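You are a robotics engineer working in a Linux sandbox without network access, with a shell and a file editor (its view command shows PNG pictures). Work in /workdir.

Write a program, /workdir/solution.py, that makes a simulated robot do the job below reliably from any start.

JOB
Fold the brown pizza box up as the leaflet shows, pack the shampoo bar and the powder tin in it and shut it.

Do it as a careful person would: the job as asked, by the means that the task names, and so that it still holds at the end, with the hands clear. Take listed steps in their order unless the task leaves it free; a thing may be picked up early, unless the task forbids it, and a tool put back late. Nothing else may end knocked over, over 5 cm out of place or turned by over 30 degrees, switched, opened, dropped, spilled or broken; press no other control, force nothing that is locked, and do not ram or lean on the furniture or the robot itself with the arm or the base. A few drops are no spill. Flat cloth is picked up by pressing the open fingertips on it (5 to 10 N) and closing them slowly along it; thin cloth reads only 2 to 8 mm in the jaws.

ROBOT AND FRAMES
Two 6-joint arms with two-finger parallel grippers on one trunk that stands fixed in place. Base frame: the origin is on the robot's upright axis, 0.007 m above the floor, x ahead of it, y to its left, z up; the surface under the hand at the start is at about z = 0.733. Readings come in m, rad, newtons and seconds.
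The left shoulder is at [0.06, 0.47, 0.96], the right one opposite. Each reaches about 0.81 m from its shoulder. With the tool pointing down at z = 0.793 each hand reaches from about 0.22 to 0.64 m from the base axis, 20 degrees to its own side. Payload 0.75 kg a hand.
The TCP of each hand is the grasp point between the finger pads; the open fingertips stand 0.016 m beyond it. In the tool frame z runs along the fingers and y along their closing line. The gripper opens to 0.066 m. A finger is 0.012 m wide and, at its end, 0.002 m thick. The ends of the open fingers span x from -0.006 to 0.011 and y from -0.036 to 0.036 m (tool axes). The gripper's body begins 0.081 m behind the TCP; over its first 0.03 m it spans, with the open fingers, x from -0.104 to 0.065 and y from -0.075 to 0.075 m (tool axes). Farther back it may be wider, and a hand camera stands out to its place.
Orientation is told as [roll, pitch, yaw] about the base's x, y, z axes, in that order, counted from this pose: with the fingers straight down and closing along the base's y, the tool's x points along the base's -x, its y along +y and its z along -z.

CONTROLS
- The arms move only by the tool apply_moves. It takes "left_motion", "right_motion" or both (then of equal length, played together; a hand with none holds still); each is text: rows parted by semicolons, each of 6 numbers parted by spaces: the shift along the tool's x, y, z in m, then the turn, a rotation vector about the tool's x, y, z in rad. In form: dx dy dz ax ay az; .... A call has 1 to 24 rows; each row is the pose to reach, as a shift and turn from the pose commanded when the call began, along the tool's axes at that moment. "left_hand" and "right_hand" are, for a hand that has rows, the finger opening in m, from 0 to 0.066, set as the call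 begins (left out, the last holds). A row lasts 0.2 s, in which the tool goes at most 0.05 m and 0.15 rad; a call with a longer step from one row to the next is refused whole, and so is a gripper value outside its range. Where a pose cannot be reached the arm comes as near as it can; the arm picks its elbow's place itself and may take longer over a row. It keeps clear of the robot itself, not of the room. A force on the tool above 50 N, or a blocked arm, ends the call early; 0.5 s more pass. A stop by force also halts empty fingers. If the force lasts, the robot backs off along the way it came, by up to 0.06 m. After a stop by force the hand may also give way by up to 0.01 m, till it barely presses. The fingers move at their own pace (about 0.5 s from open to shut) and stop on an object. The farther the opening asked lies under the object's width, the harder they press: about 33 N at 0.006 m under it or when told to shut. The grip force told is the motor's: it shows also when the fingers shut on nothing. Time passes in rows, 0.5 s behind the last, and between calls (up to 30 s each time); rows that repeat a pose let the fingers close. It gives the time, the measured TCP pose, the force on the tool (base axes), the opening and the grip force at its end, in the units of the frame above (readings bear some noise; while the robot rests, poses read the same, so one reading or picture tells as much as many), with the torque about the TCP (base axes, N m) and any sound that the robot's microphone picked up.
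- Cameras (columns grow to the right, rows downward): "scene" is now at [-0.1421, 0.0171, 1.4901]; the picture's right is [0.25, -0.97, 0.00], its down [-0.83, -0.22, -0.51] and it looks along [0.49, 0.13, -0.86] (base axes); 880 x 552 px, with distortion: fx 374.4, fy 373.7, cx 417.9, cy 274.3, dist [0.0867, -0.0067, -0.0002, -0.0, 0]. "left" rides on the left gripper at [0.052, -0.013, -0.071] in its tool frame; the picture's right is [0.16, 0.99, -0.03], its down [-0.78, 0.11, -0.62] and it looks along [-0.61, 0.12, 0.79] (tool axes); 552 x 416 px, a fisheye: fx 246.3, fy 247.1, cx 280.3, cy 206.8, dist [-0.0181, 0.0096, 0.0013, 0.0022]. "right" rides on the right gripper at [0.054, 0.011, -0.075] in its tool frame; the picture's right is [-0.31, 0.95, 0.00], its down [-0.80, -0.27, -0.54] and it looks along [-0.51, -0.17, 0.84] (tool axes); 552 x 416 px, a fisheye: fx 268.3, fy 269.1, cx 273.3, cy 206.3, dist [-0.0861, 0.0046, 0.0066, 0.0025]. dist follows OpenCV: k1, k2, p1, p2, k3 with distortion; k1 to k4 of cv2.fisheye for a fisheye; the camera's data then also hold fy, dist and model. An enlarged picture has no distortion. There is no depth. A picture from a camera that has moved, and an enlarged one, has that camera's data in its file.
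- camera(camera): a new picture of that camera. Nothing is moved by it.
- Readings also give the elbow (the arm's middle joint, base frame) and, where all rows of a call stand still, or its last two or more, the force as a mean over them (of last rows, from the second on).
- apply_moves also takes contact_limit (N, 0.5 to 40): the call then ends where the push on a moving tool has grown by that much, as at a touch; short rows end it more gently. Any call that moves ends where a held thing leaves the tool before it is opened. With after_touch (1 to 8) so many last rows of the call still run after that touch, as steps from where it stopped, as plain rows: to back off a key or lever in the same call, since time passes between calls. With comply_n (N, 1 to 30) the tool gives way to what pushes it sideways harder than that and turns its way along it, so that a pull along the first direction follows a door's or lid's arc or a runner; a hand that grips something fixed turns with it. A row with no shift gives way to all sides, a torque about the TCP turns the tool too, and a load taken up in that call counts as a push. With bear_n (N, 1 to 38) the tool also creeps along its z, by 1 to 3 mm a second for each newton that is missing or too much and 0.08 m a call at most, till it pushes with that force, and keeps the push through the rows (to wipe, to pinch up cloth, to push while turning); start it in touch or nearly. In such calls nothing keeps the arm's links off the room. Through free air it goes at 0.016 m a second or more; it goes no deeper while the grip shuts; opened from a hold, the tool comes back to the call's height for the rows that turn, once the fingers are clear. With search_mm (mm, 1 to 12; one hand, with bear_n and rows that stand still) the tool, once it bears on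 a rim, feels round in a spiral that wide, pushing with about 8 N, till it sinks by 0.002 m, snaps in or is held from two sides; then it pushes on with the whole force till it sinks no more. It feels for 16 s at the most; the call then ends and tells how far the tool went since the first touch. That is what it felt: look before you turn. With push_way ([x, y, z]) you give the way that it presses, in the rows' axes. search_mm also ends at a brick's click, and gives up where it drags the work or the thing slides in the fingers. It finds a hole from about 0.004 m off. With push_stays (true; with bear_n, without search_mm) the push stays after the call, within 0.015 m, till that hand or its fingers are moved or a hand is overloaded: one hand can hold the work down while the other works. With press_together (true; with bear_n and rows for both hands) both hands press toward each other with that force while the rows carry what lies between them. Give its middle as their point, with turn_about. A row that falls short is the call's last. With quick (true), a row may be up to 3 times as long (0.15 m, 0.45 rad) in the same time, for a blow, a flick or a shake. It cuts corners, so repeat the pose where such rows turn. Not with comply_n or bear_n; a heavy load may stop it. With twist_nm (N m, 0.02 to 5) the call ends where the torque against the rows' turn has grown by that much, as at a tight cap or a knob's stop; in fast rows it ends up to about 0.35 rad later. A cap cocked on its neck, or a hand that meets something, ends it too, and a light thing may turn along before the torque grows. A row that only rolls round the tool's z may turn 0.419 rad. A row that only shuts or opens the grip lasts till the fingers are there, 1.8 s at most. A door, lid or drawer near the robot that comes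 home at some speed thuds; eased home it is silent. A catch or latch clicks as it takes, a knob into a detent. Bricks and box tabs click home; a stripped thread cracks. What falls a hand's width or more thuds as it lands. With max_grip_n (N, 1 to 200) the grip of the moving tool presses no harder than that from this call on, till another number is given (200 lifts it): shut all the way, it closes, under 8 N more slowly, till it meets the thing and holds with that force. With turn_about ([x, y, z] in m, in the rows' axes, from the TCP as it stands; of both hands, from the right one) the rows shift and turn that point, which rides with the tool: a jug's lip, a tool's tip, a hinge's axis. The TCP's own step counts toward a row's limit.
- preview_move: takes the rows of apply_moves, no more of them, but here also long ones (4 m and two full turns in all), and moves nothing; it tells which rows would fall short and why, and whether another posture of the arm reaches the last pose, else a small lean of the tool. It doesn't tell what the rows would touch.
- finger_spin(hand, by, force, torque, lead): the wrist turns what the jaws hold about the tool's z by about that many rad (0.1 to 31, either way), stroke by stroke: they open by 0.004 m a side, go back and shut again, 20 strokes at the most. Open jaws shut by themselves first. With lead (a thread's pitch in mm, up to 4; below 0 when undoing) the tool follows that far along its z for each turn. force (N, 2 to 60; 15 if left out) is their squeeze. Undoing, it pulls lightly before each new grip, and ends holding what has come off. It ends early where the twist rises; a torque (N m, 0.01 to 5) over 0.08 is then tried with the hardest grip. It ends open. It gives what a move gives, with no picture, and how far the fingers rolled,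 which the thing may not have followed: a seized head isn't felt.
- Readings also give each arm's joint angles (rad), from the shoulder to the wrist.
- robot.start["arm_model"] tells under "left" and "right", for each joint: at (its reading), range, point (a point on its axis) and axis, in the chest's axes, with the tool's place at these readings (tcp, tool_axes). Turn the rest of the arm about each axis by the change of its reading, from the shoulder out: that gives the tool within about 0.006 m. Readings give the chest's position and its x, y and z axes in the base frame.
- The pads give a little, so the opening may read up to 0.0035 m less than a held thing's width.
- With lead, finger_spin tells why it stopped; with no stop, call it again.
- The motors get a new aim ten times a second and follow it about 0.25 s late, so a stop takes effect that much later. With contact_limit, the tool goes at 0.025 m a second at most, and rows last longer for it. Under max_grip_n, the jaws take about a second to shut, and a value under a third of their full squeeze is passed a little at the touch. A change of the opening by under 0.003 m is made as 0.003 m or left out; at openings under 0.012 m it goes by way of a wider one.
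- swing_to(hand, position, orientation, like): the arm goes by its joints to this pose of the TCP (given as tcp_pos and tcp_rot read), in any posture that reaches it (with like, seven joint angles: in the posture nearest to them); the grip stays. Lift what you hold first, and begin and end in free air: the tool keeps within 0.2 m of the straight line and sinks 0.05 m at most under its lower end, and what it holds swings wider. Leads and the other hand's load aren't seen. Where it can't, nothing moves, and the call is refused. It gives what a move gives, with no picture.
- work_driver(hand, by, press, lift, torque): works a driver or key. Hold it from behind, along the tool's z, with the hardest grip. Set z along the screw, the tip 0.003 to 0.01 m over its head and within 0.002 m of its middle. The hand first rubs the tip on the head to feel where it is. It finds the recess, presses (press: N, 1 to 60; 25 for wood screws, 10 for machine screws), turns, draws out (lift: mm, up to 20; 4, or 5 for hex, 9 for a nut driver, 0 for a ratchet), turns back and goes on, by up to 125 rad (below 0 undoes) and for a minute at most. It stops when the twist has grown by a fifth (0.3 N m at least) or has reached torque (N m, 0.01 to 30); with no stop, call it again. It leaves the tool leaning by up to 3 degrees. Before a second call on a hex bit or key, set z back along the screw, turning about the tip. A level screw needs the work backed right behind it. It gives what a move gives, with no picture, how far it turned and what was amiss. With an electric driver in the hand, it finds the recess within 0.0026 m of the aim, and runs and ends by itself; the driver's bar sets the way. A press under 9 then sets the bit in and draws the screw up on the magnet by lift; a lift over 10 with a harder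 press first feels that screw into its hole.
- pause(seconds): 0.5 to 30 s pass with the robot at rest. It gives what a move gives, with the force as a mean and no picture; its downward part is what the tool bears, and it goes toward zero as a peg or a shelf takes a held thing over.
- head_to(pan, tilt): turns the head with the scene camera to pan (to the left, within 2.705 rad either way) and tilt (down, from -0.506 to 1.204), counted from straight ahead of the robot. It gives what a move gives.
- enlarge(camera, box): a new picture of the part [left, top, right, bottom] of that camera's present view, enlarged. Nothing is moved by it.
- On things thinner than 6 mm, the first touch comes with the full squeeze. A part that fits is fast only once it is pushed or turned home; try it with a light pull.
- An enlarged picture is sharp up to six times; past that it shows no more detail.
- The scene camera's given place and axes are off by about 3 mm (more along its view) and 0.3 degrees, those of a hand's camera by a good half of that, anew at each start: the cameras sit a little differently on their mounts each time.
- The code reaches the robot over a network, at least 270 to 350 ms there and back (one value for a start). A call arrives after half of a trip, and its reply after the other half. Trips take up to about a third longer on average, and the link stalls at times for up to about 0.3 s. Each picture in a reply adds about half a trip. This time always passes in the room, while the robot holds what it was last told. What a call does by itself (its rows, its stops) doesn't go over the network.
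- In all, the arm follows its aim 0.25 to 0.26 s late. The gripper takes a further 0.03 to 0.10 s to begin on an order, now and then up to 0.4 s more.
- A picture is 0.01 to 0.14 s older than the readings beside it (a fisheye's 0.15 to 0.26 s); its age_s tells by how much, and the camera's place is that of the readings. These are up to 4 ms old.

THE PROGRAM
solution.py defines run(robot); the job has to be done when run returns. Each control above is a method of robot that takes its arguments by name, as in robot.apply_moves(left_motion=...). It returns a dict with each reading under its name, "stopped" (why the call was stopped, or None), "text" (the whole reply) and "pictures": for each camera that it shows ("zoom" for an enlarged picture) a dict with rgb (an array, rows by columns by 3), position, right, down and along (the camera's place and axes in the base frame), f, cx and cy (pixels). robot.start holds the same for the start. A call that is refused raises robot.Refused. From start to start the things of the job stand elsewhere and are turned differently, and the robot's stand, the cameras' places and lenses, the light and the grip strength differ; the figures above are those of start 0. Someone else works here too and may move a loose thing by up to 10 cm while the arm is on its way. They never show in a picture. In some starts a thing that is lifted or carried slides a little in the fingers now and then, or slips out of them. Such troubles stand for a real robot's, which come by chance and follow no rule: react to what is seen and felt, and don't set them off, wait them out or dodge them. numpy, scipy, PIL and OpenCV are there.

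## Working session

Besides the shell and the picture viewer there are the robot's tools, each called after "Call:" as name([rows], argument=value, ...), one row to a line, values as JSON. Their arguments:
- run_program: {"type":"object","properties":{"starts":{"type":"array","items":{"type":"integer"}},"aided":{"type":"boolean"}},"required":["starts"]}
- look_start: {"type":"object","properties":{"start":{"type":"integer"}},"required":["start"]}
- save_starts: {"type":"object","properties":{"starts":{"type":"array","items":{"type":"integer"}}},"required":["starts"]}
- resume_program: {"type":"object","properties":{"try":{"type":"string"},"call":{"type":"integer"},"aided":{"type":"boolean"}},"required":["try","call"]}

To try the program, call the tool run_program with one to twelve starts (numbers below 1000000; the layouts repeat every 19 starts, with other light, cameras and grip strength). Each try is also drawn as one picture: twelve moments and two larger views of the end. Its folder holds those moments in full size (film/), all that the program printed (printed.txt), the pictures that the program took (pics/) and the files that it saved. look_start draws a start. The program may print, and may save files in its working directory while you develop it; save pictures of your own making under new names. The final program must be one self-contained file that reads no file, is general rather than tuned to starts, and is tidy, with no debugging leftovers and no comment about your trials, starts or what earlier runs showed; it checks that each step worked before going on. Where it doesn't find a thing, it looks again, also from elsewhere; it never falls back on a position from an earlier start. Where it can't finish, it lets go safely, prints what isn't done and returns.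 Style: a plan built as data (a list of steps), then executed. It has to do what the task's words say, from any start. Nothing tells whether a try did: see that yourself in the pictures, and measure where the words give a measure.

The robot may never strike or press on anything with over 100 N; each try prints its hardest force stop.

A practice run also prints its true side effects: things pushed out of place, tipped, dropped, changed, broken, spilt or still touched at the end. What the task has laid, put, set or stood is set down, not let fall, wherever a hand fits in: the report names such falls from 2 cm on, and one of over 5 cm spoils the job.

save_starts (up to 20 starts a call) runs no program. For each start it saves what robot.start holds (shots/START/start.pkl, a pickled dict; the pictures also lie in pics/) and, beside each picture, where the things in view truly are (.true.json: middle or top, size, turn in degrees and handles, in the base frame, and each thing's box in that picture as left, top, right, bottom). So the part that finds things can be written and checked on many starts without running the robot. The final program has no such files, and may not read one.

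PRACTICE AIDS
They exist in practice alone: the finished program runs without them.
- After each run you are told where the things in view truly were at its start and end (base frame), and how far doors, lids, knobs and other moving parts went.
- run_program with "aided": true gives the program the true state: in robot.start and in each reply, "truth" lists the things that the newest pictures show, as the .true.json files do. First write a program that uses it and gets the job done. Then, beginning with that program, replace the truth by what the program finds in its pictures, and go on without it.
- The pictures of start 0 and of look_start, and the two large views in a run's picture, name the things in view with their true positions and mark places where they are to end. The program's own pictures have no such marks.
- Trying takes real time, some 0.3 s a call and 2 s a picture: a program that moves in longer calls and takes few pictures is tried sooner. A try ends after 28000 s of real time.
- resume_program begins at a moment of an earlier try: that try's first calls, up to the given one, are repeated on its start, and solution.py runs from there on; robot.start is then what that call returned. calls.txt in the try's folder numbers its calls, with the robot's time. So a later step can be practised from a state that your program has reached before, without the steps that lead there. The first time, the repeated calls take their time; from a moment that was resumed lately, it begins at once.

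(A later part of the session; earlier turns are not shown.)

```bash
cd /workdir && cat src/10_geometry.py src/20_robot.py
```

```text
"""Folds the pizza box, packs the shampoo bar and the powder tin in it and shuts it.

Lengths are in mm, forces in N and angles in degrees; only the arms' joint angles are in rad.
A pose is a 4 x 4 matrix. The job is the list PLAN at the end, which run() works through.
"""
import contextlib
import copy
import itertools
import re
from collections import ChainMap, namedtuple

import cv2
import numpy as np
from scipy.ndimage import map_coordinates
from scipy.optimize import least_squares
from scipy.signal import fftconvolve
from scipy.spatial import cKDTree
from scipy.spatial.transform import Rotation


class Trouble(Exception):
    """The step in hand cannot go on as planned."""


# ------------------------------------------------------------------------------------ geometry

X, Y, Z = np.eye(3)


def sin(angle):
    return np.sin(np.radians(angle))


def cos(angle):
    return np.cos(np.radians(angle))


def unit(vector):
    return vector / np.maximum(np.linalg.norm(vector, axis=-1, keepdims=True), 1e-9)


def heading(vector):
    return np.degrees(np.arctan2(vector[1], vector[0]))


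def turn(vector):
    """The rotation matrix of a rotation vector."""
    return cv2.Rodrigues(np.radians(np.asarray(vector, float)))[0]


def turn_of(axes):
    """The rotation vector of a rotation matrix or a pose."""
    return Rotation.from_matrix(axes[:3, :3]).as_rotvec(degrees=True)


def pose(point=(0, 0, 0), axes=np.eye(3)):
    result = np.eye(4)
    result[:3, :3], result[:3, 3] = axes, point
    return result


def inverse(place):
    return pose(-place[:3, :3].T @ place[:3, 3], place[:3, :3].T)


def carry(place, points):
    """Points given in a pose's own axes, in the axes that the pose is given in."""
    return np.asarray(points, float) @ place[:3, :3].T + place[:3, 3]


def swung(point, vector):
    """The motion that turns things about a point."""
    return pose(point, turn(vector)) @ pose(-np.asarray(point, float))


def shifted(place, by):
    return pose(by) @ place


def with_axes(place, other):
    return pose(place[:3, 3], other[:3, :3])


def nudge(numbers):
    """The pose of three shifts and a rotation vector."""
    return pose(numbers[:3], turn(numbers[3:6]))


def difference(start, end):
    """The shift and rotation vector from one pose to another, in the axes of the first."""
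    change = inverse(start) @ end
    return np.r_[change[:3, 3], turn_of(change)]


def subdivided(paths, stride, swivel, least=1):
    """Paths of equal length, cut into steps that are short enough in all of them."""
    result = [[] for _ in paths]
    for index in range(len(paths[0]) - 1):
        changes = np.array([difference(path[index], path[index + 1]) for path in paths])
        sizes = np.linalg.norm(changes.reshape(-1, 2, 3), axis=2) / (stride, swivel)
        count = max(least, int(np.ceil(sizes.max())))
        for rows, path, change in zip(result, paths, changes):
            rows += [path[index] @ nudge(change * k / count) for k in range(1, count + 1)]
    return result


def upright(toward_x, toward_y, spin):
    """Axes of a hand whose body leans toward +x and +y; at spin 0 it closes along y."""
    return turn(-toward_y * X) @ turn(toward_x * Y) @ turn(spin * Z) @ np.diag([-1., 1, -1])


def leaning(azimuth, lean, spin=0):
    """Axes of a hand whose body leans toward an azimuth; at spin 0 its camera is underneath."""
    return turn(azimuth * Z) @ upright(lean, 0, spin + 180)


def pointing(along, closing):
    """Axes of a hand from the way of its fingers and their closing line."""
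    along = unit(np.asarray(along, float))
    closing = unit(closing - along * np.dot(closing, along))
    return np.stack([np.cross(closing, along), closing, along], axis=1)


# --------------------------------------------------------------------------------------- robot

SHOULDERS = {'left': np.array([60, 470, 960.]), 'right': np.array([60, -470, 960.])}
UPPER_ARM, FOREARM, ELBOW_SKEW = 305.85, 300.0, 0.196
TCP_TO_TIP = pose((3, 0, 16))
WRIST_TO_TIP = np.array([3, 0, 215.7])
JOINT_LOW = np.array([-3.05, -1.81, 0.035, -3.05, -1.83, -3.05])
JOINT_HIGH = np.array([3.05, 1.22, 3.1, 3.05, 2.19, 3.05])
JOINT_LAG = np.array([5.4, 12.5, 6.5, 2, 1.3, 6]) / 1000
JOINT_SAG = np.array([0, 9, -4, 0, 6, 0]) / 1000
JOINT_STIFFNESS = np.array([43, 265, 227, 78, 37, 10.4]) * 1000
WIDE_OPEN, FULL_SQUEEZE = 66, 200
ROWS_PER_CALL, ROW_STRIDE, ROW_SWIVEL = 24, 46, 8.2
HAND_BODY = (((-36, -78, -128), (30, 78, -97)), ((35, -26, -104), (63, 26, -76)),
             ((-107, -22, -166), (-43, 22, -121)), ((-36, -40, -216), (30, 40, -128)))
FINGER_LEVELS = (0, 5, 10, 16, 22, 29, 36, 44, 53, 97)
NO_PUSH = np.zeros(3)

Stroke = namedtuple('Stroke', 'arm path push', defaults=[None])


def hand_blocks(opening):
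    """Low and high corners of blocks that fill a hand's shape, in the fingertips' axes."""
    blocks = list(HAND_BODY)
    for start, end in zip(FINGER_LEVELS, FINGER_LEVELS[1:]):
        half, thick = (np.interp(end, (0, 53, 97), sizes) for sizes in ((5.5, 24, 28), (3, 24, 27)))
        for inner in (opening / 2, -opening / 2 - thick):
            blocks.append(((-half, inner, -end), (half, inner + thick, -start)))
    return np.array(blocks, float).swapaxes(0, 1)


class Arm:
    """One arm. Its poses are those of the point between the fingertips."""

    def __init__(self, link, name):
        self.link, self.name = link, name
        self.sense = 1 if name == 'right' else -1
        self.shoulder = SHOULDERS[name]
        self.rest = pose((300, -500 * self.sense, 1020), upright(0, 0, 0))
        self.offsets, self.mount, self.drop = np.zeros(6), np.eye(4), 0
        self.lead, self.push = np.zeros(6), NO_PUSH
        self.command = self.aim = self.first_reading = self.reading
        self.wanted = self.joints_for(self.aim)

    def told(self, key):
        return np.array(self.link.reply[f'{self.name}_{key}'], float)

    @property
    def reading(self):
        axes = Rotation.from_euler('xyz', self.told('tcp_rot')).as_matrix() @ upright(0, 0, 0)
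        return pose(self.told('tcp_pos') * 1000, axes) @ TCP_TO_TIP

    @property
    def tip(self):
        """Where the fingertips truly are."""
        return shifted(self.pose_at(self.joints_for(self.reading) + self.offsets), -self.drop * Z)

    @property
    def miss(self):
        return self.tip[:3, 3] - self.aim[:3, 3]

    @property
    def opening(self):
        return float(self.told('gripper_width')) * 1000

    def chain(self, joints):
        """Each joint's axis and a point on it, and the pose of the fingertips."""
        angles = np.degrees(joints + (0, ELBOW_SKEW, -ELBOW_SKEW, 0, 0, 0))
        ways = (self.sense * Z, Y, Y, self.sense * Z, Y, self.sense * Z)
        axes, point, lines = np.eye(3), self.shoulder, []
        for angle, way, length in zip(angles, ways, (0, UPPER_ARM, FOREARM, 0, 0, 0)):
            lines.append((axes @ way, point))
            axes = axes @ turn(angle * way)
            point = point + length * axes[:, 2]
        return np.array(lines), pose(point + axes @ WRIST_TO_TIP, axes)

    def pose_at(self, joints):
        return self.chain(joints)[1]

    def screens(self):
        """Poses and corners of blocks that cover the hand and the arm's two links."""
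        lines = self.chain(self.joints_for(self.tip))[0]
        links = [(pose(start, pointing(end - start, lines[1, 0])),
                  np.array([[(-half, -half, -half)], [(half, half, FOREARM + half)]]))
                 for start, end, half in zip(lines[1:3, 1], lines[2:4, 1], (62, 40))]
        return [(self.tip, hand_blocks(self.opening) + [[[-3]], [[3]]]), *links]

    def stretch(self, place):
        """How far a pose takes the wrist from the shoulder."""
        return np.linalg.norm(carry(place, -WRIST_TO_TIP) - self.shoulder)

    def drawn_in(self, place):
        """A pose, brought toward the shoulder on its own level if it lies beyond reach."""
        wrist = carry(place, -WRIST_TO_TIP) - self.shoulder
        excess = np.hypot(*wrist[:2]) - np.sqrt((UPPER_ARM + FOREARM - 4) ** 2 - wrist[2] ** 2)
        return shifted(place, -max(excess, 0) * unit(wrist * (1, 1, 0)))

    def eased(self, place):
        """A pose, leant a little toward the shoulder if that is needed to reach it."""
        axis = unit(np.cross(self.shoulder - place[:3, 3], place[:3, 2]))
        for lean in np.arange(0, 9, 0.5):
            leant = swung(place[:3, 3], lean * axis) @ place
            if self.stretch(leant) < UPPER_ARM + FOREARM - 3:
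                return leant
        raise Trouble(f'the work is out of reach of the {self.name} hand')

    def joints_for(self, place):
        wrist = carry(place, -WRIST_TO_TIP) - self.shoulder
        straightness = (wrist @ wrist - UPPER_ARM ** 2 - FOREARM ** 2) / (2 * UPPER_ARM * FOREARM)
        bend = np.arccos(np.clip(straightness, -1, 1))
        waist = np.arctan2(wrist[1], wrist[0])
        upper = (np.arctan2(np.hypot(*wrist[:2]), wrist[2])
                 - np.arctan2(FOREARM * np.sin(bend), UPPER_ARM + FOREARM * np.cos(bend)))
        hand = (turn(np.degrees(waist) * Z) @ turn(np.degrees(upper + bend) * Y)).T @ place[:3, :3]
        return np.array([self.sense * waist, upper - ELBOW_SKEW, bend + ELBOW_SKEW,
                         self.sense * np.arctan2(hand[1, 2], hand[0, 2]),
                         np.arccos(np.clip(hand[2, 2], -1, 1)),
                         self.sense * np.arctan2(hand[2, 1], -hand[2, 0])])

    def leeway(self, place):
        """Least angle (rad) by which a pose stays off the joints' ends and a straight arm."""
        joints = self.joints_for(place)
        return min(*(joints - JOINT_LOW), *(JOINT_HIGH - joints),
                   joints[2] - ELBOW_SKEW - 0.1, joints[4] - 0.05)

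    def roomiest(self, choices, points):
        """Of some axes, the first that leave the joints room at all the points, else the best."""
        return max(choices, key=lambda axes: min(0.25, *(self.leeway(pose(point, axes))
                                                         for point in points)))

    def orders_for(self, path, push):
        """What to command so that the soft joints follow a path and end pushing as asked."""
        push = self.push if push is None else np.asarray(push, float)
        orders = []
        for place, force in zip(path, np.linspace(self.push, push, len(path) + 1)[1:]):
            joints = self.joints_for(shifted(place, self.drop * Z))
            lines = self.chain(joints)[0]
            joints += np.cross(lines[:, 0], place[:3, 3] - lines[:, 1]) @ force / JOINT_STIFFNESS
            self.lead = np.clip(self.lead + 4 * (joints - self.wanted), -JOINT_LAG, JOINT_LAG)
            self.wanted = joints
            orders.append(self.pose_at(joints - self.offsets - JOINT_SAG + self.lead))
        self.aim, self.push = path[-1], push
        return orders

    def motion_for(self, orders):
        """The argument of apply_moves that takes this arm through some commanded poses."""
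        start, *ends = (place @ inverse(TCP_TO_TIP) for place in (self.command, *orders))
        rows = [difference(start, end) * np.repeat([0.001, np.radians(1)], 3) for end in ends]
        return {f'{self.name}_motion': '; '.join(' '.join(map('{:.6f}'.format, row)) for row in rows)}

    def renew_push(self):
        """Gives its last command again: a stop of either arm takes the push from both."""
        order, self.command = self.command, self.reading
        orders, = subdivided([[self.command, order]], ROW_STRIDE, ROW_SWIVEL, 2)
        self.link.call('apply_moves', **self.motion_for(orders))
        self.command = order

    def move(self, *path, push=None, grip=None, squeeze=FULL_SQUEEZE, **pace):
        """Goes through the poses in straight lines; with none it stays and works the grip."""
        jaws = None if grip is None else {f'{self.name}_hand': min(grip, WIDE_OPEN) / 1000,
                                          'max_grip_n': squeeze}
        self.link.play(Stroke(self, path or [self.aim], push), jaws=jaws, **pace)

    def grip_card(self, *path, **manner):
        """Shuts the jaws on the faces of a panel."""
        self.move(*path, grip=0, **manner)
        if self.opening >= 16:
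            self.move(rows=4)
        if not 0.6 < self.opening < 16:
            raise Trouble('the card is not between the fingers')

    def travel(self, *path, grip=None):
        """Goes through free air, rolling the hand the way round that its wrist allows."""
        route, path = [], list(map(self.drawn_in, path))
        for start, end in zip((self.aim, *path), path):
            rolls = self.joints_for(start)[5], self.joints_for(end)[5]
            tilt = unit(np.cross(start[:3, 2], end[:3, 2])) * np.degrees(
                np.arccos(np.clip(start[:3, 2] @ end[:3, 2], -1, 1)))
            way = end[:3, 3] - start[:3, 3]
            count = 1 + int(max(np.linalg.norm(way) / 35, np.linalg.norm(tilt) / 5,
                                abs(rolls[1] - rolls[0]) / 0.11))
            for share in np.arange(1, count) / count:
                joints = self.joints_for(pose(start[:3, 3] + share * way,
                                              turn(share * tilt) @ start[:3, :3]))
                joints[5] = np.interp(share, (0, 1), rolls)
                joints[1:3] += np.array([-0.5, 1]) * max(0, 0.35 - joints[2])
                route.append(self.pose_at(joints))
            route.append(end)
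        self.move(*route, push=NO_PUSH, grip=grip, stride=42, swivel=7.8)

    def settle(self):
        """Comes at the aim with every joint from a known side, to tell what is truly commanded."""
        aim = self.aim
        aside = self.pose_at(self.joints_for(aim) - 2.5 * JOINT_LAG * (1, 1, -1, 1, 1, 1))
        self.move(aside, aside, aim, aim, aim)
        self.command = self.pose_at(self.joints_for(self.reading) - JOINT_SAG + self.lead)

    def give_way(self, unloaded):
        """Takes up the pose in which a broken-off move has left the arm."""
        self.aim, self.push = self.tip, NO_PUSH
        if unloaded:
            self.command = self.reading

    def gauge(self):
        """Learns its error in height from a touch on something that lies exactly at the aim."""
        self.drop = np.clip(self.drop + self.miss[2], -4, 4)

    def hop(self, target, level, grip=None):
        """Rises to a height, crosses over and comes down to a pose in free air."""
        above = [shifted(place, (level - place[2, 3]) * Z)
                 for place in (self.aim, target) if place[2, 3] < level - 1]
        self.travel(*above, target, grip=grip)
        self.settle()

    def park(self):
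        if not np.allclose(self.aim, self.rest):
            self.travel(self.rest)

    def unwind(self):
        """Parks the arm, by way of its joints if its wrist has come to bend the other way."""
        joints = np.delete(self.told('joint angles'), 2)
        if np.abs(joints - self.joints_for(self.reading)).max() > 1:
            self.link.call('swing_to', hand=self.name, position=(self.rest[:3, 3] / 1000).tolist(),
                           orientation=[0, 0, 0],
                           like=np.insert(self.joints_for(self.rest), 2, 0).tolist())
            self.give_way(unloaded=True)
        self.park()


class Link:
    """The robot's controls: both arms, moved alone or together, and the cameras."""

    def __init__(self, robot):
        self.robot, self.reply = robot, robot.start
        self.left, self.right = Arm(self, 'left'), Arm(self, 'right')
        self.clicks = 0

    def call(self, control, **arguments):
        try:
            reply = getattr(self.robot, control)(**arguments)
        except self.robot.Refused as refusal:
            raise Trouble(f'{control} was refused: {refusal}') from refusal
        self.reply = {**self.reply, **reply}
        self.clicks += str(reply.get('heard')).count('click')
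        return reply

    def play(self, *strokes, jaws=None, stride=30, swivel=5.7, rows=1):
        """Plays the strokes together, with at least so many rows from one pose to the next."""
        arms = [stroke.arm for stroke in strokes]
        paths = subdivided([[stroke.arm.aim, *stroke.path] for stroke in strokes],
                           stride, swivel, rows)
        paths = [list(map(arm.eased, path)) for arm, path in zip(arms, paths)]
        orders = [stroke.arm.orders_for(path, stroke.push) for stroke, path in zip(strokes, paths)]
        while orders[0]:
            orders = subdivided([[arm.command, *rest] for arm, rest in zip(arms, orders)],
                                ROW_STRIDE, ROW_SWIVEL)
            done = self.send(arms, [rest[:ROWS_PER_CALL] for rest in orders], jaws or {})
            orders, jaws = [rest[done:] for rest in orders], None
        for arm in arms:
            if np.linalg.norm(arm.miss) > 25:
                arm.give_way(unloaded=True)
                raise Trouble(f'the {arm.name} hand did not get where it was sent')

    def send(self, arms, orders, jaws):
        """One call of apply_moves. Returns how many of its rows are done with."""
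        motions = ChainMap(*(arm.motion_for(rows) for arm, rows in zip(arms, orders)))
        reply = self.call('apply_moves', **motions, **jaws)
        stop = reply['stopped'] or ''
        ending = stop or ''.join(re.findall(r'\w+ hand out of reach.*', reply['text']))
        row = re.search(r'row (\d+)', ending)
        done = int(row[1]) if row else len(orders[0])
        for arm, rows in zip(arms, orders):
            arm.command = arm.reading if stop or ending and not arm.push.any() else rows[done - 1]
        if 'left the tool' in stop:
            for arm in {self.left, self.right} - set(arms):
                arm.renew_push()
            return max(done - 1, 1)
        if not ending or re.search(r'short by 0\.00\d* m and 0\.0(?:[0-3]\d*)? rad', ending):
            return done
        for arm in (self.left, self.right) if stop else arms:
            arm.give_way(unloaded=bool(stop))
        raise Trouble(ending)
```

```bash
cd /workdir && cat src/30_box.py src/40_vision.py src/45_goods_vision.py
```

```text
# ------------------------------------------------------------------------------------- the box
# The box's own axes start on the table under the middle of its base: x goes to the far side and
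# y to the front wall. Outlines are those of the flat blank and begin with the panel's crease.

Panel = namedtuple('Panel', 'parent crease outline')
CARD = 3.0
HALF_WIDTH, HALF_LENGTH, WALL = 81.5, 76.6, 48.0
EAR_CREASE, ROLL_CREASE, FRONT_EDGE, LID_CREASE, FLAP_CREASE = 73.3, 131.4, 177.5, -124.6, -267.7
SIDES, ENDS = {'far': 1, 'near': -1}, {'front': 1, 'back': -1}


def blank_panels():
    def strip(parent, crease, start, end, half, end_half):
        return Panel(parent, crease,
                     np.array([(-half, start), (half, start), (end_half, end), (-end_half, end)]))

    panels = {
        'base': strip(None, None, -HALF_LENGTH, HALF_LENGTH, HALF_WIDTH, HALF_WIDTH),
        'front wall': strip('base', 'front wall', HALF_LENGTH, HALF_LENGTH + WALL, 82.3, 82.3),
        'wall top': strip('front wall', 'roll', HALF_LENGTH + WALL, ROLL_CREASE, 78.5, 78.5),
        'inner wall': strip('wall top', 'roll', ROLL_CREASE, FRONT_EDGE, 78.5, 76),
        'back wall': strip('base', 'back wall', -HALF_LENGTH, LID_CREASE, HALF_WIDTH, HALF_WIDTH),
        'lid': strip('back wall', 'lid', LID_CREASE, FLAP_CREASE, 77, 77),
        'flap': strip('lid', 'flap', FLAP_CREASE, -306.8, 72.5, 61)}
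    for side, sign in SIDES.items():
        for name, parent, outline in (
                ('side', 'base', [(81.5, -73.3), (81.5, 73.3), (129.6, 73.3), (129.6, -73.3)]),
                ('front ear', f'{side} side',
                 [(84.4, 73.3), (127.7, 73.3), (127.7, 112.5), (117.8, 132.9), (84.4, 132.9)]),
                ('back ear', f'{side} side',
                 [(84.4, -73.3), (127.7, -73.3), (127.7, -108), (118, -128.7), (84.4, -128.7)]),
                ('wing', 'lid', [(77, -260.5), (77, -130.5), (88, -133), (97, -140), (105.5, -151),
                                 (117.3, -174), (117.3, -245)])):
            name = f'{side} {name}'
            panels[name] = Panel(parent, name, np.array(outline) * (sign, 1))
    return panels


def outward_normals(outline):
    normals = unit(np.roll(outline, -1, axis=0) - outline) @ [[0, -1], [1, 0]]
    return normals * np.sign(normals[0] @ (outline[0] - outline.mean(axis=0)))


def half_planes(outline):
    normals = outward_normals(outline)
    return np.resize(np.c_[normals, np.sum(normals * outline, axis=1)], (7, 3)).T


def within_panels(flat):
    """For each panel, which of its row of points (x, y of the flat blank) lie on it."""
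    return (flat @ BOUNDS[:, :2] < BOUNDS[:, 2:]).all(axis=2)


def edge_samples(spacing=7):
    """Points along all outlines: each one's panel, place and outward normal."""
    rows = []
    for index, (_, _, outline) in enumerate(PANELS.values()):
        for start, end, normal in zip(outline, np.roll(outline, -1, 0), outward_normals(outline)):
            count = max(1, int(np.linalg.norm(end - start) / spacing))
            rows += [(index, *(start + (end - start) * (k + 0.5) / count), 0, *normal, 0)
                     for k in range(count)]
    rows = np.array(rows)
    return rows[:, 0].astype(int), rows[:, 1:4], rows[:, 4:]


PANELS = blank_panels()
CREASES = {name: (np.r_[outline[0], 0], np.cross(Z, np.r_[outward_normals(outline)[0], 0]))
           for name, (_, _, outline) in PANELS.items()}
BOUNDS = np.array([half_planes(panel.outline) for panel in PANELS.values()])
EDGE_PANEL, EDGE_POINT, EDGE_NORMAL = edge_samples()
EDGE_IS_CUT = ~within_panels((EDGE_POINT + EDGE_NORMAL)[None, :, :2]).any(axis=0)


class Box:
    """Where the box stands and how far each of its creases is folded."""

    def __init__(self, place, angles=None):
        self.place = place
        self.angles = angles or {panel.crease: 0.0 for panel in PANELS.values()}

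    def at(self, point, axes=np.eye(3)):
        return self.place @ pose(point, axes)

    def way(self, vector):
        return self.place[:3, :3] @ vector

    def folded(self, angles):
        return Box(self.place, {**self.angles, **angles})

    def moved(self, place):
        return Box(place, self.angles)

    def frames(self):
        """For each panel, the pose that takes its flat outline to the middle of its card."""
        frames = {}
        for name, panel in PANELS.items():
            point, axis = CREASES[name]
            parent = frames[panel.parent] if panel.parent else self.at(CARD / 2 * Z)
            frames[name] = parent @ swung(point, axis * self.angles[panel.crease])
        return frames

    def stack(self):
        return np.array(list(self.frames().values()))

    def edge_points(self, chosen, flat):
        frames = self.stack()[EDGE_PANEL[chosen]]
        return np.einsum('nij,...nj->...ni', frames[:, :3, :3], flat) + frames[:, :3, 3]

    def outline(self):
        return self.edge_points(slice(None), EDGE_POINT)

    def first_hit(self, eye, points):
        """What share of the way to each point the line of sight goes before it meets card."""
        frames = self.stack()
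        local = (np.r_[[eye], points] - frames[:, None, :3, 3]) @ frames[:, :3, :3]
        start, way = local[:, :1], local[:, 1:] - local[:, :1]
        share = (np.sign(start[..., 2]) * CARD / 2 - start[..., 2]) / (way[..., 2] + 1e-9)
        met = within_panels((start + share[..., None] * way)[..., :2]) & (share > 0)
        return np.where(met, share, np.inf).min(axis=0)


# ------------------------------------------------------------------------------ seeing the box

PLATE = (np.eye(4), np.array([[(-400, -700, 700)], [(179, 700, 834)]], float))
EDGE_BLEED = 0.55
SLIDING, LEVEL, FLOATING = (0, 1, 5), (0, 1, 2, 5), (0, 1, 2, 3, 4, 5)

Edges = namedtuple('Edges', 'chosen flat pixels normals weights cuts')


def sample(image, pixels):
    return map_coordinates(image, [pixels[..., 1], pixels[..., 0]], order=1, mode='nearest')


def blurred(image, sigma):
    return cv2.GaussianBlur(image, (0, 0), sigma)


class View:
    """A picture with its camera's pose and lens, and the robot's blocks that stand in its way."""

    def __init__(self, rgb, place, lens, screens=()):
        self.rgb, self.place, self.lens, self.screens = np.float32(rgb), place, lens, screens
        self.eye, self.size = place[:3, 3], np.array(rgb.shape[1::-1])
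        flute = np.ones((1 + 2 * int(lens['f'] / 650),) * 2)
        red, _, blue = cv2.split(blurred(cv2.morphologyEx(self.rgb, cv2.MORPH_OPEN, flute), 0.7))
        cast = np.percentile((red / (blue + 1))[red >= 0.5 * np.percentile(red, 90)], 25)
        self.brown = (red - cast * blue) / (blurred(cv2.dilate(red, np.ones((13, 13))), 4) + 25)
        lit = np.float32(red > 0.45 * np.percentile(red, 90))
        self.card = np.clip(4 * self.brown / np.percentile(self.brown, 92) - 2, -lit, 1)

    def moved(self, place, screens):
        """The same camera at another place, to tell what it would have in sight."""
        other = copy.copy(self)
        other.place, other.eye, other.screens = place, place[:3, 3], screens
        return other

    def project(self, points):
        x, y, z = np.moveaxis(carry(inverse(self.place), points), -1, 0)
        radius, k = np.hypot(x, y) + 1e-9, self.lens.get('dist', (0, 0))
        if self.lens.get('model') == 'fisheye':
            slant = np.arctan2(radius, z)
        else:
            slant, k = radius / np.maximum(z, 1), k[:2]
        scale = slant * np.polyval([*k[::-1], 1], slant ** 2) / radius
        return np.stack([self.lens['cx'] + self.lens['f'] * scale * x,
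                         self.lens['cy'] + self.lens.get('fy', self.lens['f']) * scale * y], -1)

    def onto_level(self, points, height):
        """Where the lines of sight through some points meet a level plane."""
        rays = points - self.eye
        return self.eye + rays * (height - self.eye[2]) / rays[..., 2:]

    def shows(self, points):
        """Which points lie within the picture and not behind the robot."""
        pixels = self.project(points)
        seen = ((pixels > 5) & (pixels < self.size - 6)).all(axis=1)
        if self.lens.get('model') == 'fisheye':
            seen &= np.linalg.norm(pixels - self.size / 2, axis=1) < 0.48 * self.size[0]
        for place, corners in self.screens:
            eye = carry(inverse(place), self.eye)
            shares = (corners - eye)[:, None] / (carry(inverse(place), points) - eye + 1e-9)[:, None]
            enter, leave = shares.min(axis=0).max(axis=2), shares.max(axis=0).min(axis=2)
            seen &= ~((0 < enter) & (enter < np.minimum(leave, 1))).any(axis=1)
        return seen

    def from_above(self, centre, reach, grain):
        """The same sight as a map of a level plane, with x down its rows and y along them."""
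        counts = np.int32(np.array(reach) / grain)
        grid = np.mgrid[-counts[0]:counts[0] + 1, -counts[1]:counts[1] + 1, :1][..., 0]
        pixels = np.float32(self.project(centre + grain * np.moveaxis(grid, 0, -1)))
        drop = self.eye - centre
        smooth = blurred(self.rgb, 0.35 * grain * self.lens['f'] / np.linalg.norm(drop))
        rgb = cv2.remap(smooth, pixels, None, cv2.INTER_LINEAR, borderMode=cv2.BORDER_REPLICATE)
        row, column = counts + drop[:2] / grain
        lens = {'f': drop[2] / grain, 'cx': column, 'cy': row}
        return View(rgb, pose(self.eye, np.stack([Y, X, -Z], axis=1)), lens, self.screens)


def visible_edges(box, view):
    """The outline points at which a brown face ends against a dark cut or the background.

    Where a cut shows against other card, `cuts` tells how many pixels wide it is.
    """
    frames = box.stack()
    eyes = np.einsum('pji,pj->pi', frames[:, :3, :3], view.eye - frames[:, :3, 3])
    sight = unit(eyes[EDGE_PANEL] - EDGE_POINT)
    flat = EDGE_POINT + np.sign(sight) * Z * CARD / 2
    points = box.edge_points(slice(None), np.array([
        flat, flat + 1.5 * EDGE_NORMAL, flat + np.cross(Z, EDGE_NORMAL), flat * (1, 1, -1)]))
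    in_front, behind = box.first_hit(view.eye, np.vstack(points[:2])).reshape(2, -1)
    cut_shows = EDGE_IS_CUT & (np.sum(sight * EDGE_NORMAL, axis=1) > 0.25)
    chosen = np.flatnonzero((cut_shows | np.isinf(behind)) & (in_front > 0.998)
                            & (np.abs(sight[:, 2]) > 0.08))
    chosen = chosen[view.shows(points[0, chosen])]
    pixels, beyond, along, across = view.project(points[:, chosen])
    normals = unit(along - pixels) @ [[0, 1], [-1, 0]]
    outward = np.where(cut_shows[chosen, None], across, beyond) - pixels
    widths = np.sum(outward * normals, axis=1)
    slant = np.sum(sight * np.cross(Z, EDGE_NORMAL), axis=1)[chosen]
    return Edges(chosen, flat[chosen], pixels, normals * np.sign(widths[:, None]),
                 np.sqrt(1 - slant ** 2), np.abs(widths) * np.isfinite(behind[chosen]))


def brown_drop(view, edges, offsets, span=1.2):
    """How much the brown falls off outward, at some offsets (pixels) from each edge point."""
    normals = edges.normals[:, None]
    pixels = (edges.pixels[:, None] + np.asarray(offsets)[:, None] * normals
              + np.multiply.outer((-3, -1, 1, 3), normals @ [[0, 1], [-1, 0]]))
    inside, outside = sample(view.brown, np.array([pixels - span * normals, pixels + span * normals]))
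    return np.mean(inside - outside, axis=0)


def agreement(box, view):
    """How well the picture bears out each visible edge point (0 to 1), and those points.

    A face in shade hardly stands out from its cut, but the card beyond the cut does.
    """
    edges = visible_edges(box, view)
    beyond = edges._replace(pixels=edges.pixels + edges.cuts[:, None] * edges.normals,
                            normals=-edges.normals * (edges.cuts[:, None] > 0))
    drops = np.hstack([brown_drop(view, side, (-1, 0, 1), span=2) for side in (edges, beyond)])
    return np.clip(drops.max(axis=1) / np.where(edges.cuts > 0, 0.065, 0.1), 0, 1), edges


def support(box, view, par=0.4):
    agree, edges = agreement(box, view)
    return (agree - np.where(edges.cuts > 0, 0.45, par)) @ edges.weights


def cover(box, view):
    """By what area the card outweighs the background within the box's silhouette."""
    inside = np.zeros(view.card.shape, np.uint8)
    for frame, (_, _, outline) in zip(box.stack(), PANELS.values()):
        corners = np.vstack([np.insert(outline, 2, z, axis=1) for z in (-CARD / 2, CARD / 2)])
        cv2.fillPoly(inside, [cv2.convexHull(np.int32(view.project(carry(frame, corners)) + 0.5))], 1)
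    grain = np.linalg.norm(box.place[:3, 3] - view.eye) / view.lens['f']
    return view.card[inside > 0].sum() * grain ** 2


def likeness(box, view):
    agree, edges = agreement(box, view)
    return agree @ edges.weights / (edges.weights.sum() + 3)


def pulled(box, view, edges, targets, freedoms, creases, slack):
    """The box, changed so that its edges pass through the target pixels."""
    def changed(numbers):
        motion = np.zeros(6)
        motion[list(freedoms)] = numbers[:len(freedoms)]
        angles = {name: box.angles[name] + by for name, by in zip(creases, numbers[len(freedoms):])}
        return box.moved(box.place @ nudge(motion)).folded(angles)

    def misses(numbers):
        pixels = view.project(changed(numbers).edge_points(edges.chosen, edges.flat))
        return np.r_[np.sum((pixels - targets) * edges.normals, axis=1) * edges.weights,
                     0.03 * numbers]

    start = np.zeros(len(freedoms) + len(creases))
    return changed(least_squares(misses, start, loss='cauchy', f_scale=slack, max_nfev=15).x)


def fitted(box, view, freedoms=SLIDING, creases=(), reaches=(20, 12, 6, 3)):
    """Draws the box onto the nearby edges of a picture, in rounds of shrinking reach (pixels)."""
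    for reach in reaches:
        edges = visible_edges(box, view)
        offsets = np.linspace(-reach, reach, 49)
        drop = brown_drop(view, edges, offsets) * (1 - 0.3 * (offsets / max(reach, 12)) ** 2)
        best = offsets[drop.argmax(axis=1)]
        found = (drop.max(axis=1) > 0.035) & (np.abs(best) < reach)
        edges = Edges(*(part[found] for part in edges))
        targets = edges.pixels + (best[found, None] + EDGE_BLEED) * edges.normals
        box = pulled(box, view, edges, targets, freedoms, creases, reach / 5)
    return box


def searched(box, view, turns, freedoms=SLIDING):
    """Looks for the box all over a picture, turned by each of some angles."""
    slope = -np.dstack(np.gradient(blurred(view.brown, 2))[::-1])
    slope /= np.linalg.norm(slope, axis=2, keepdims=True) + 0.015
    margin = view.size // 2
    slope = np.pad(slope, [(margin[1],) * 2, (margin[0],) * 2, (0, 0)])
    trials = []
    for angle in turns:
        turned = box.moved(box.at((0, 0, 0), turn(angle * Z)))
        edges = visible_edges(turned, view)
        stencil = np.zeros((*view.brown.shape, 2), np.float32)
        stencil[tuple(np.int32(edges.pixels.round()).T[::-1])] = edges.normals
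        _, score, _, spot = cv2.minMaxLoc(cv2.matchTemplate(slope, stencil, cv2.TM_CCORR))
        trials.append((score, turned, edges, spot - margin))
    _, turned, edges, shift = max(trials, key=lambda trial: trial[0])
    return pulled(turned, view, edges, edges.pixels + shift, freedoms, (), 1000)


def merit(box, view):
    return support(box, view, 0.7) + cover(box, view) / 25


def scanned(box, view, crease, low, high):
    """The box with one crease at the angle, within limits, that suits the picture best."""
    def plausibility(trial):
        return merit(trial, view) - min(abs(trial.angles[crease] - box.angles[crease]), 40) / 20

    angles = np.arange(low, high + 1, 1 if crease in ('back wall', 'lid', 'roll') else 2)
    return max(box, *(box.folded({crease: angle}) for angle in angles), key=plausibility)


def measured(box, view, freedoms, ranges):
    """The box with some creases scanned, then refined unless that suits the picture much worse."""
    for crease, limits in ranges.items():
        box = scanned(box, view, crease, *limits)
    refined = fitted(box, view, freedoms, list(ranges), (6, 3))
    for crease in ranges:
        unrefined = refined.folded({crease: box.angles[crease]})
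        if merit(unrefined, view) > merit(refined, view) + 20:
            refined = unrefined
    return refined


# ---------------------------------------------------------------------------- seeing the goods
# The finders search a map of the bench that reaches so far (x, y) around a point on the table.

Thing = namedtuple('Thing', 'place size')
GOODS_TOP, TRAY_RIM = 24, 12
TRAY_SIZES = ((174, 212), (100, 124))


def map_of(view, middle, reach, height, grain=1):
    """The logarithm of the colours on a level above the table."""
    return np.log(view.from_above(middle + height * Z, reach, grain).rgb + 15)


def find_bar(view, middle, reach):
    """The bar lies where both its top and its bottom fall within the green silhouette."""
    silhouettes = []
    for height in (GOODS_TOP, 6):
        red, green, blue = cv2.split(blurred(map_of(view, middle, reach, height), 1))
        tint = green - np.maximum(red, blue)
        _, strongest, _, peak = cv2.minMaxLoc(blurred(tint, 3))
        contrast = strongest - np.percentile(tint, 75)
        cells = np.argwhere(tint > strongest - min(contrast / 2, 0.16))
        cells = cells[np.linalg.norm(cells - peak[::-1], axis=1) < 105]
        if contrast < 0.13 or len(cells) < 300:
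            return None
        silhouettes.append(cv2.convexHull(np.float32(cells - reach)))
    area, footprint = cv2.intersectConvexConvex(*silhouettes)
    if area < 2000:
        return None
    centre, (length, width), angle = cv2.minAreaRect(footprint)
    if length < width:
        length, width, angle = width, length, angle + 90
    if 56 < length < 88 and 36 < width < 61:
        return Thing(pose(middle + (*centre, 0), turn(angle * Z)), np.array([length, width]) + 3)
    return None


def find_tin(view, middle, reach):
    """The tin is the most perfect circle of about its size."""
    along_x, along_y = np.gradient(blurred(map_of(view, middle, reach, GOODS_TOP).mean(axis=2), 0.7))
    slope = along_x + 1j * along_y
    trend = slope ** 2 / (np.abs(slope) ** 2 + 0.012 ** 2)
    spokes = np.add.outer(np.arange(-32, 33), 1j * np.arange(-32, 33))
    trials = []
    for radius in np.arange(19, 31):
        ring = np.clip(1.3 - np.abs(np.abs(spokes) - radius), 0, 1)
        stencil = ring * np.exp(-2j * np.angle(spokes)) / ring.sum()
        _, roundness, _, (y, x) = cv2.minMaxLoc(fftconvolve(trend, stencil, mode='same').real)
        trials.append((roundness, x - reach[0], y - reach[1], 0))
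    roundness, *offset = max(trials)
    return Thing(pose(middle + offset), np.array([59, 59])) if roundness > 0.62 else None


def veiled(box, view, points, level):
    """Which points of a level plane show behind the box or right beside it."""
    card = cKDTree(view.onto_level(box.outline(), level))
    return (card.query(points)[0] < 14) | np.isfinite(box.first_hit(view.eye, points))


def outlines(box, view, middle, reach, height, grain):
    """Points of all long, sharp edges but the box's and the robot's, as if at one height."""
    light = map_of(view, middle, reach, height, grain).mean(axis=2)
    sharp = np.abs(blurred(light, 0.8) - blurred(light, 1.8)) > 0.02
    cells = np.argwhere(sharp)
    points = middle + np.insert(cells * grain - reach, 2, height, axis=1)
    foreign = ~veiled(box, view, points, middle[2] + height) & view.shows(points - 14 * X)
    sharp[tuple(cells.T)] = foreign
    _, labels, stats, _ = cv2.connectedComponentsWithStats(
        cv2.morphologyEx(np.uint8(sharp), cv2.MORPH_CLOSE, np.ones((3, 3))))
    return points[foreign & (stats[labels[tuple(cells.T)], cv2.CC_STAT_AREA] > 120)]


def find_tray(points, middle):
    """The rectangle of a tray's size around a place that takes in most of the outline points."""
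    trials, marks = [], np.arange(-180, 181, 2)
    gaps = marks - marks[:, None]
    for angle in range(0, 180, 2):
        local = (points - middle) @ turn(angle * Z)
        pairs = []
        for axis, (least, most) in enumerate(TRAY_SIZES):
            across = local[np.abs(local[:, 1 - axis]) < 60, axis]
            counts = np.sqrt(np.sum(np.abs(across - marks[:, None]) < 3, axis=1))
            fits = (least <= gaps) & (gaps <= most) & (marks > 20) & (marks[:, None] < -20)
            _, count, _, ends = cv2.minMaxLoc((counts + counts[:, None]) * fits)
            pairs.append((count, marks[list(ends)].mean(), np.ptp(marks[list(ends)])))
        counts, centre, size = np.transpose(pairs)
        trials.append((counts.sum(), Thing(pose(middle, turn(angle * Z)) @ pose((*centre, 0)), size)))
    return max(trials, key=lambda trial: trial[0])[1]
```

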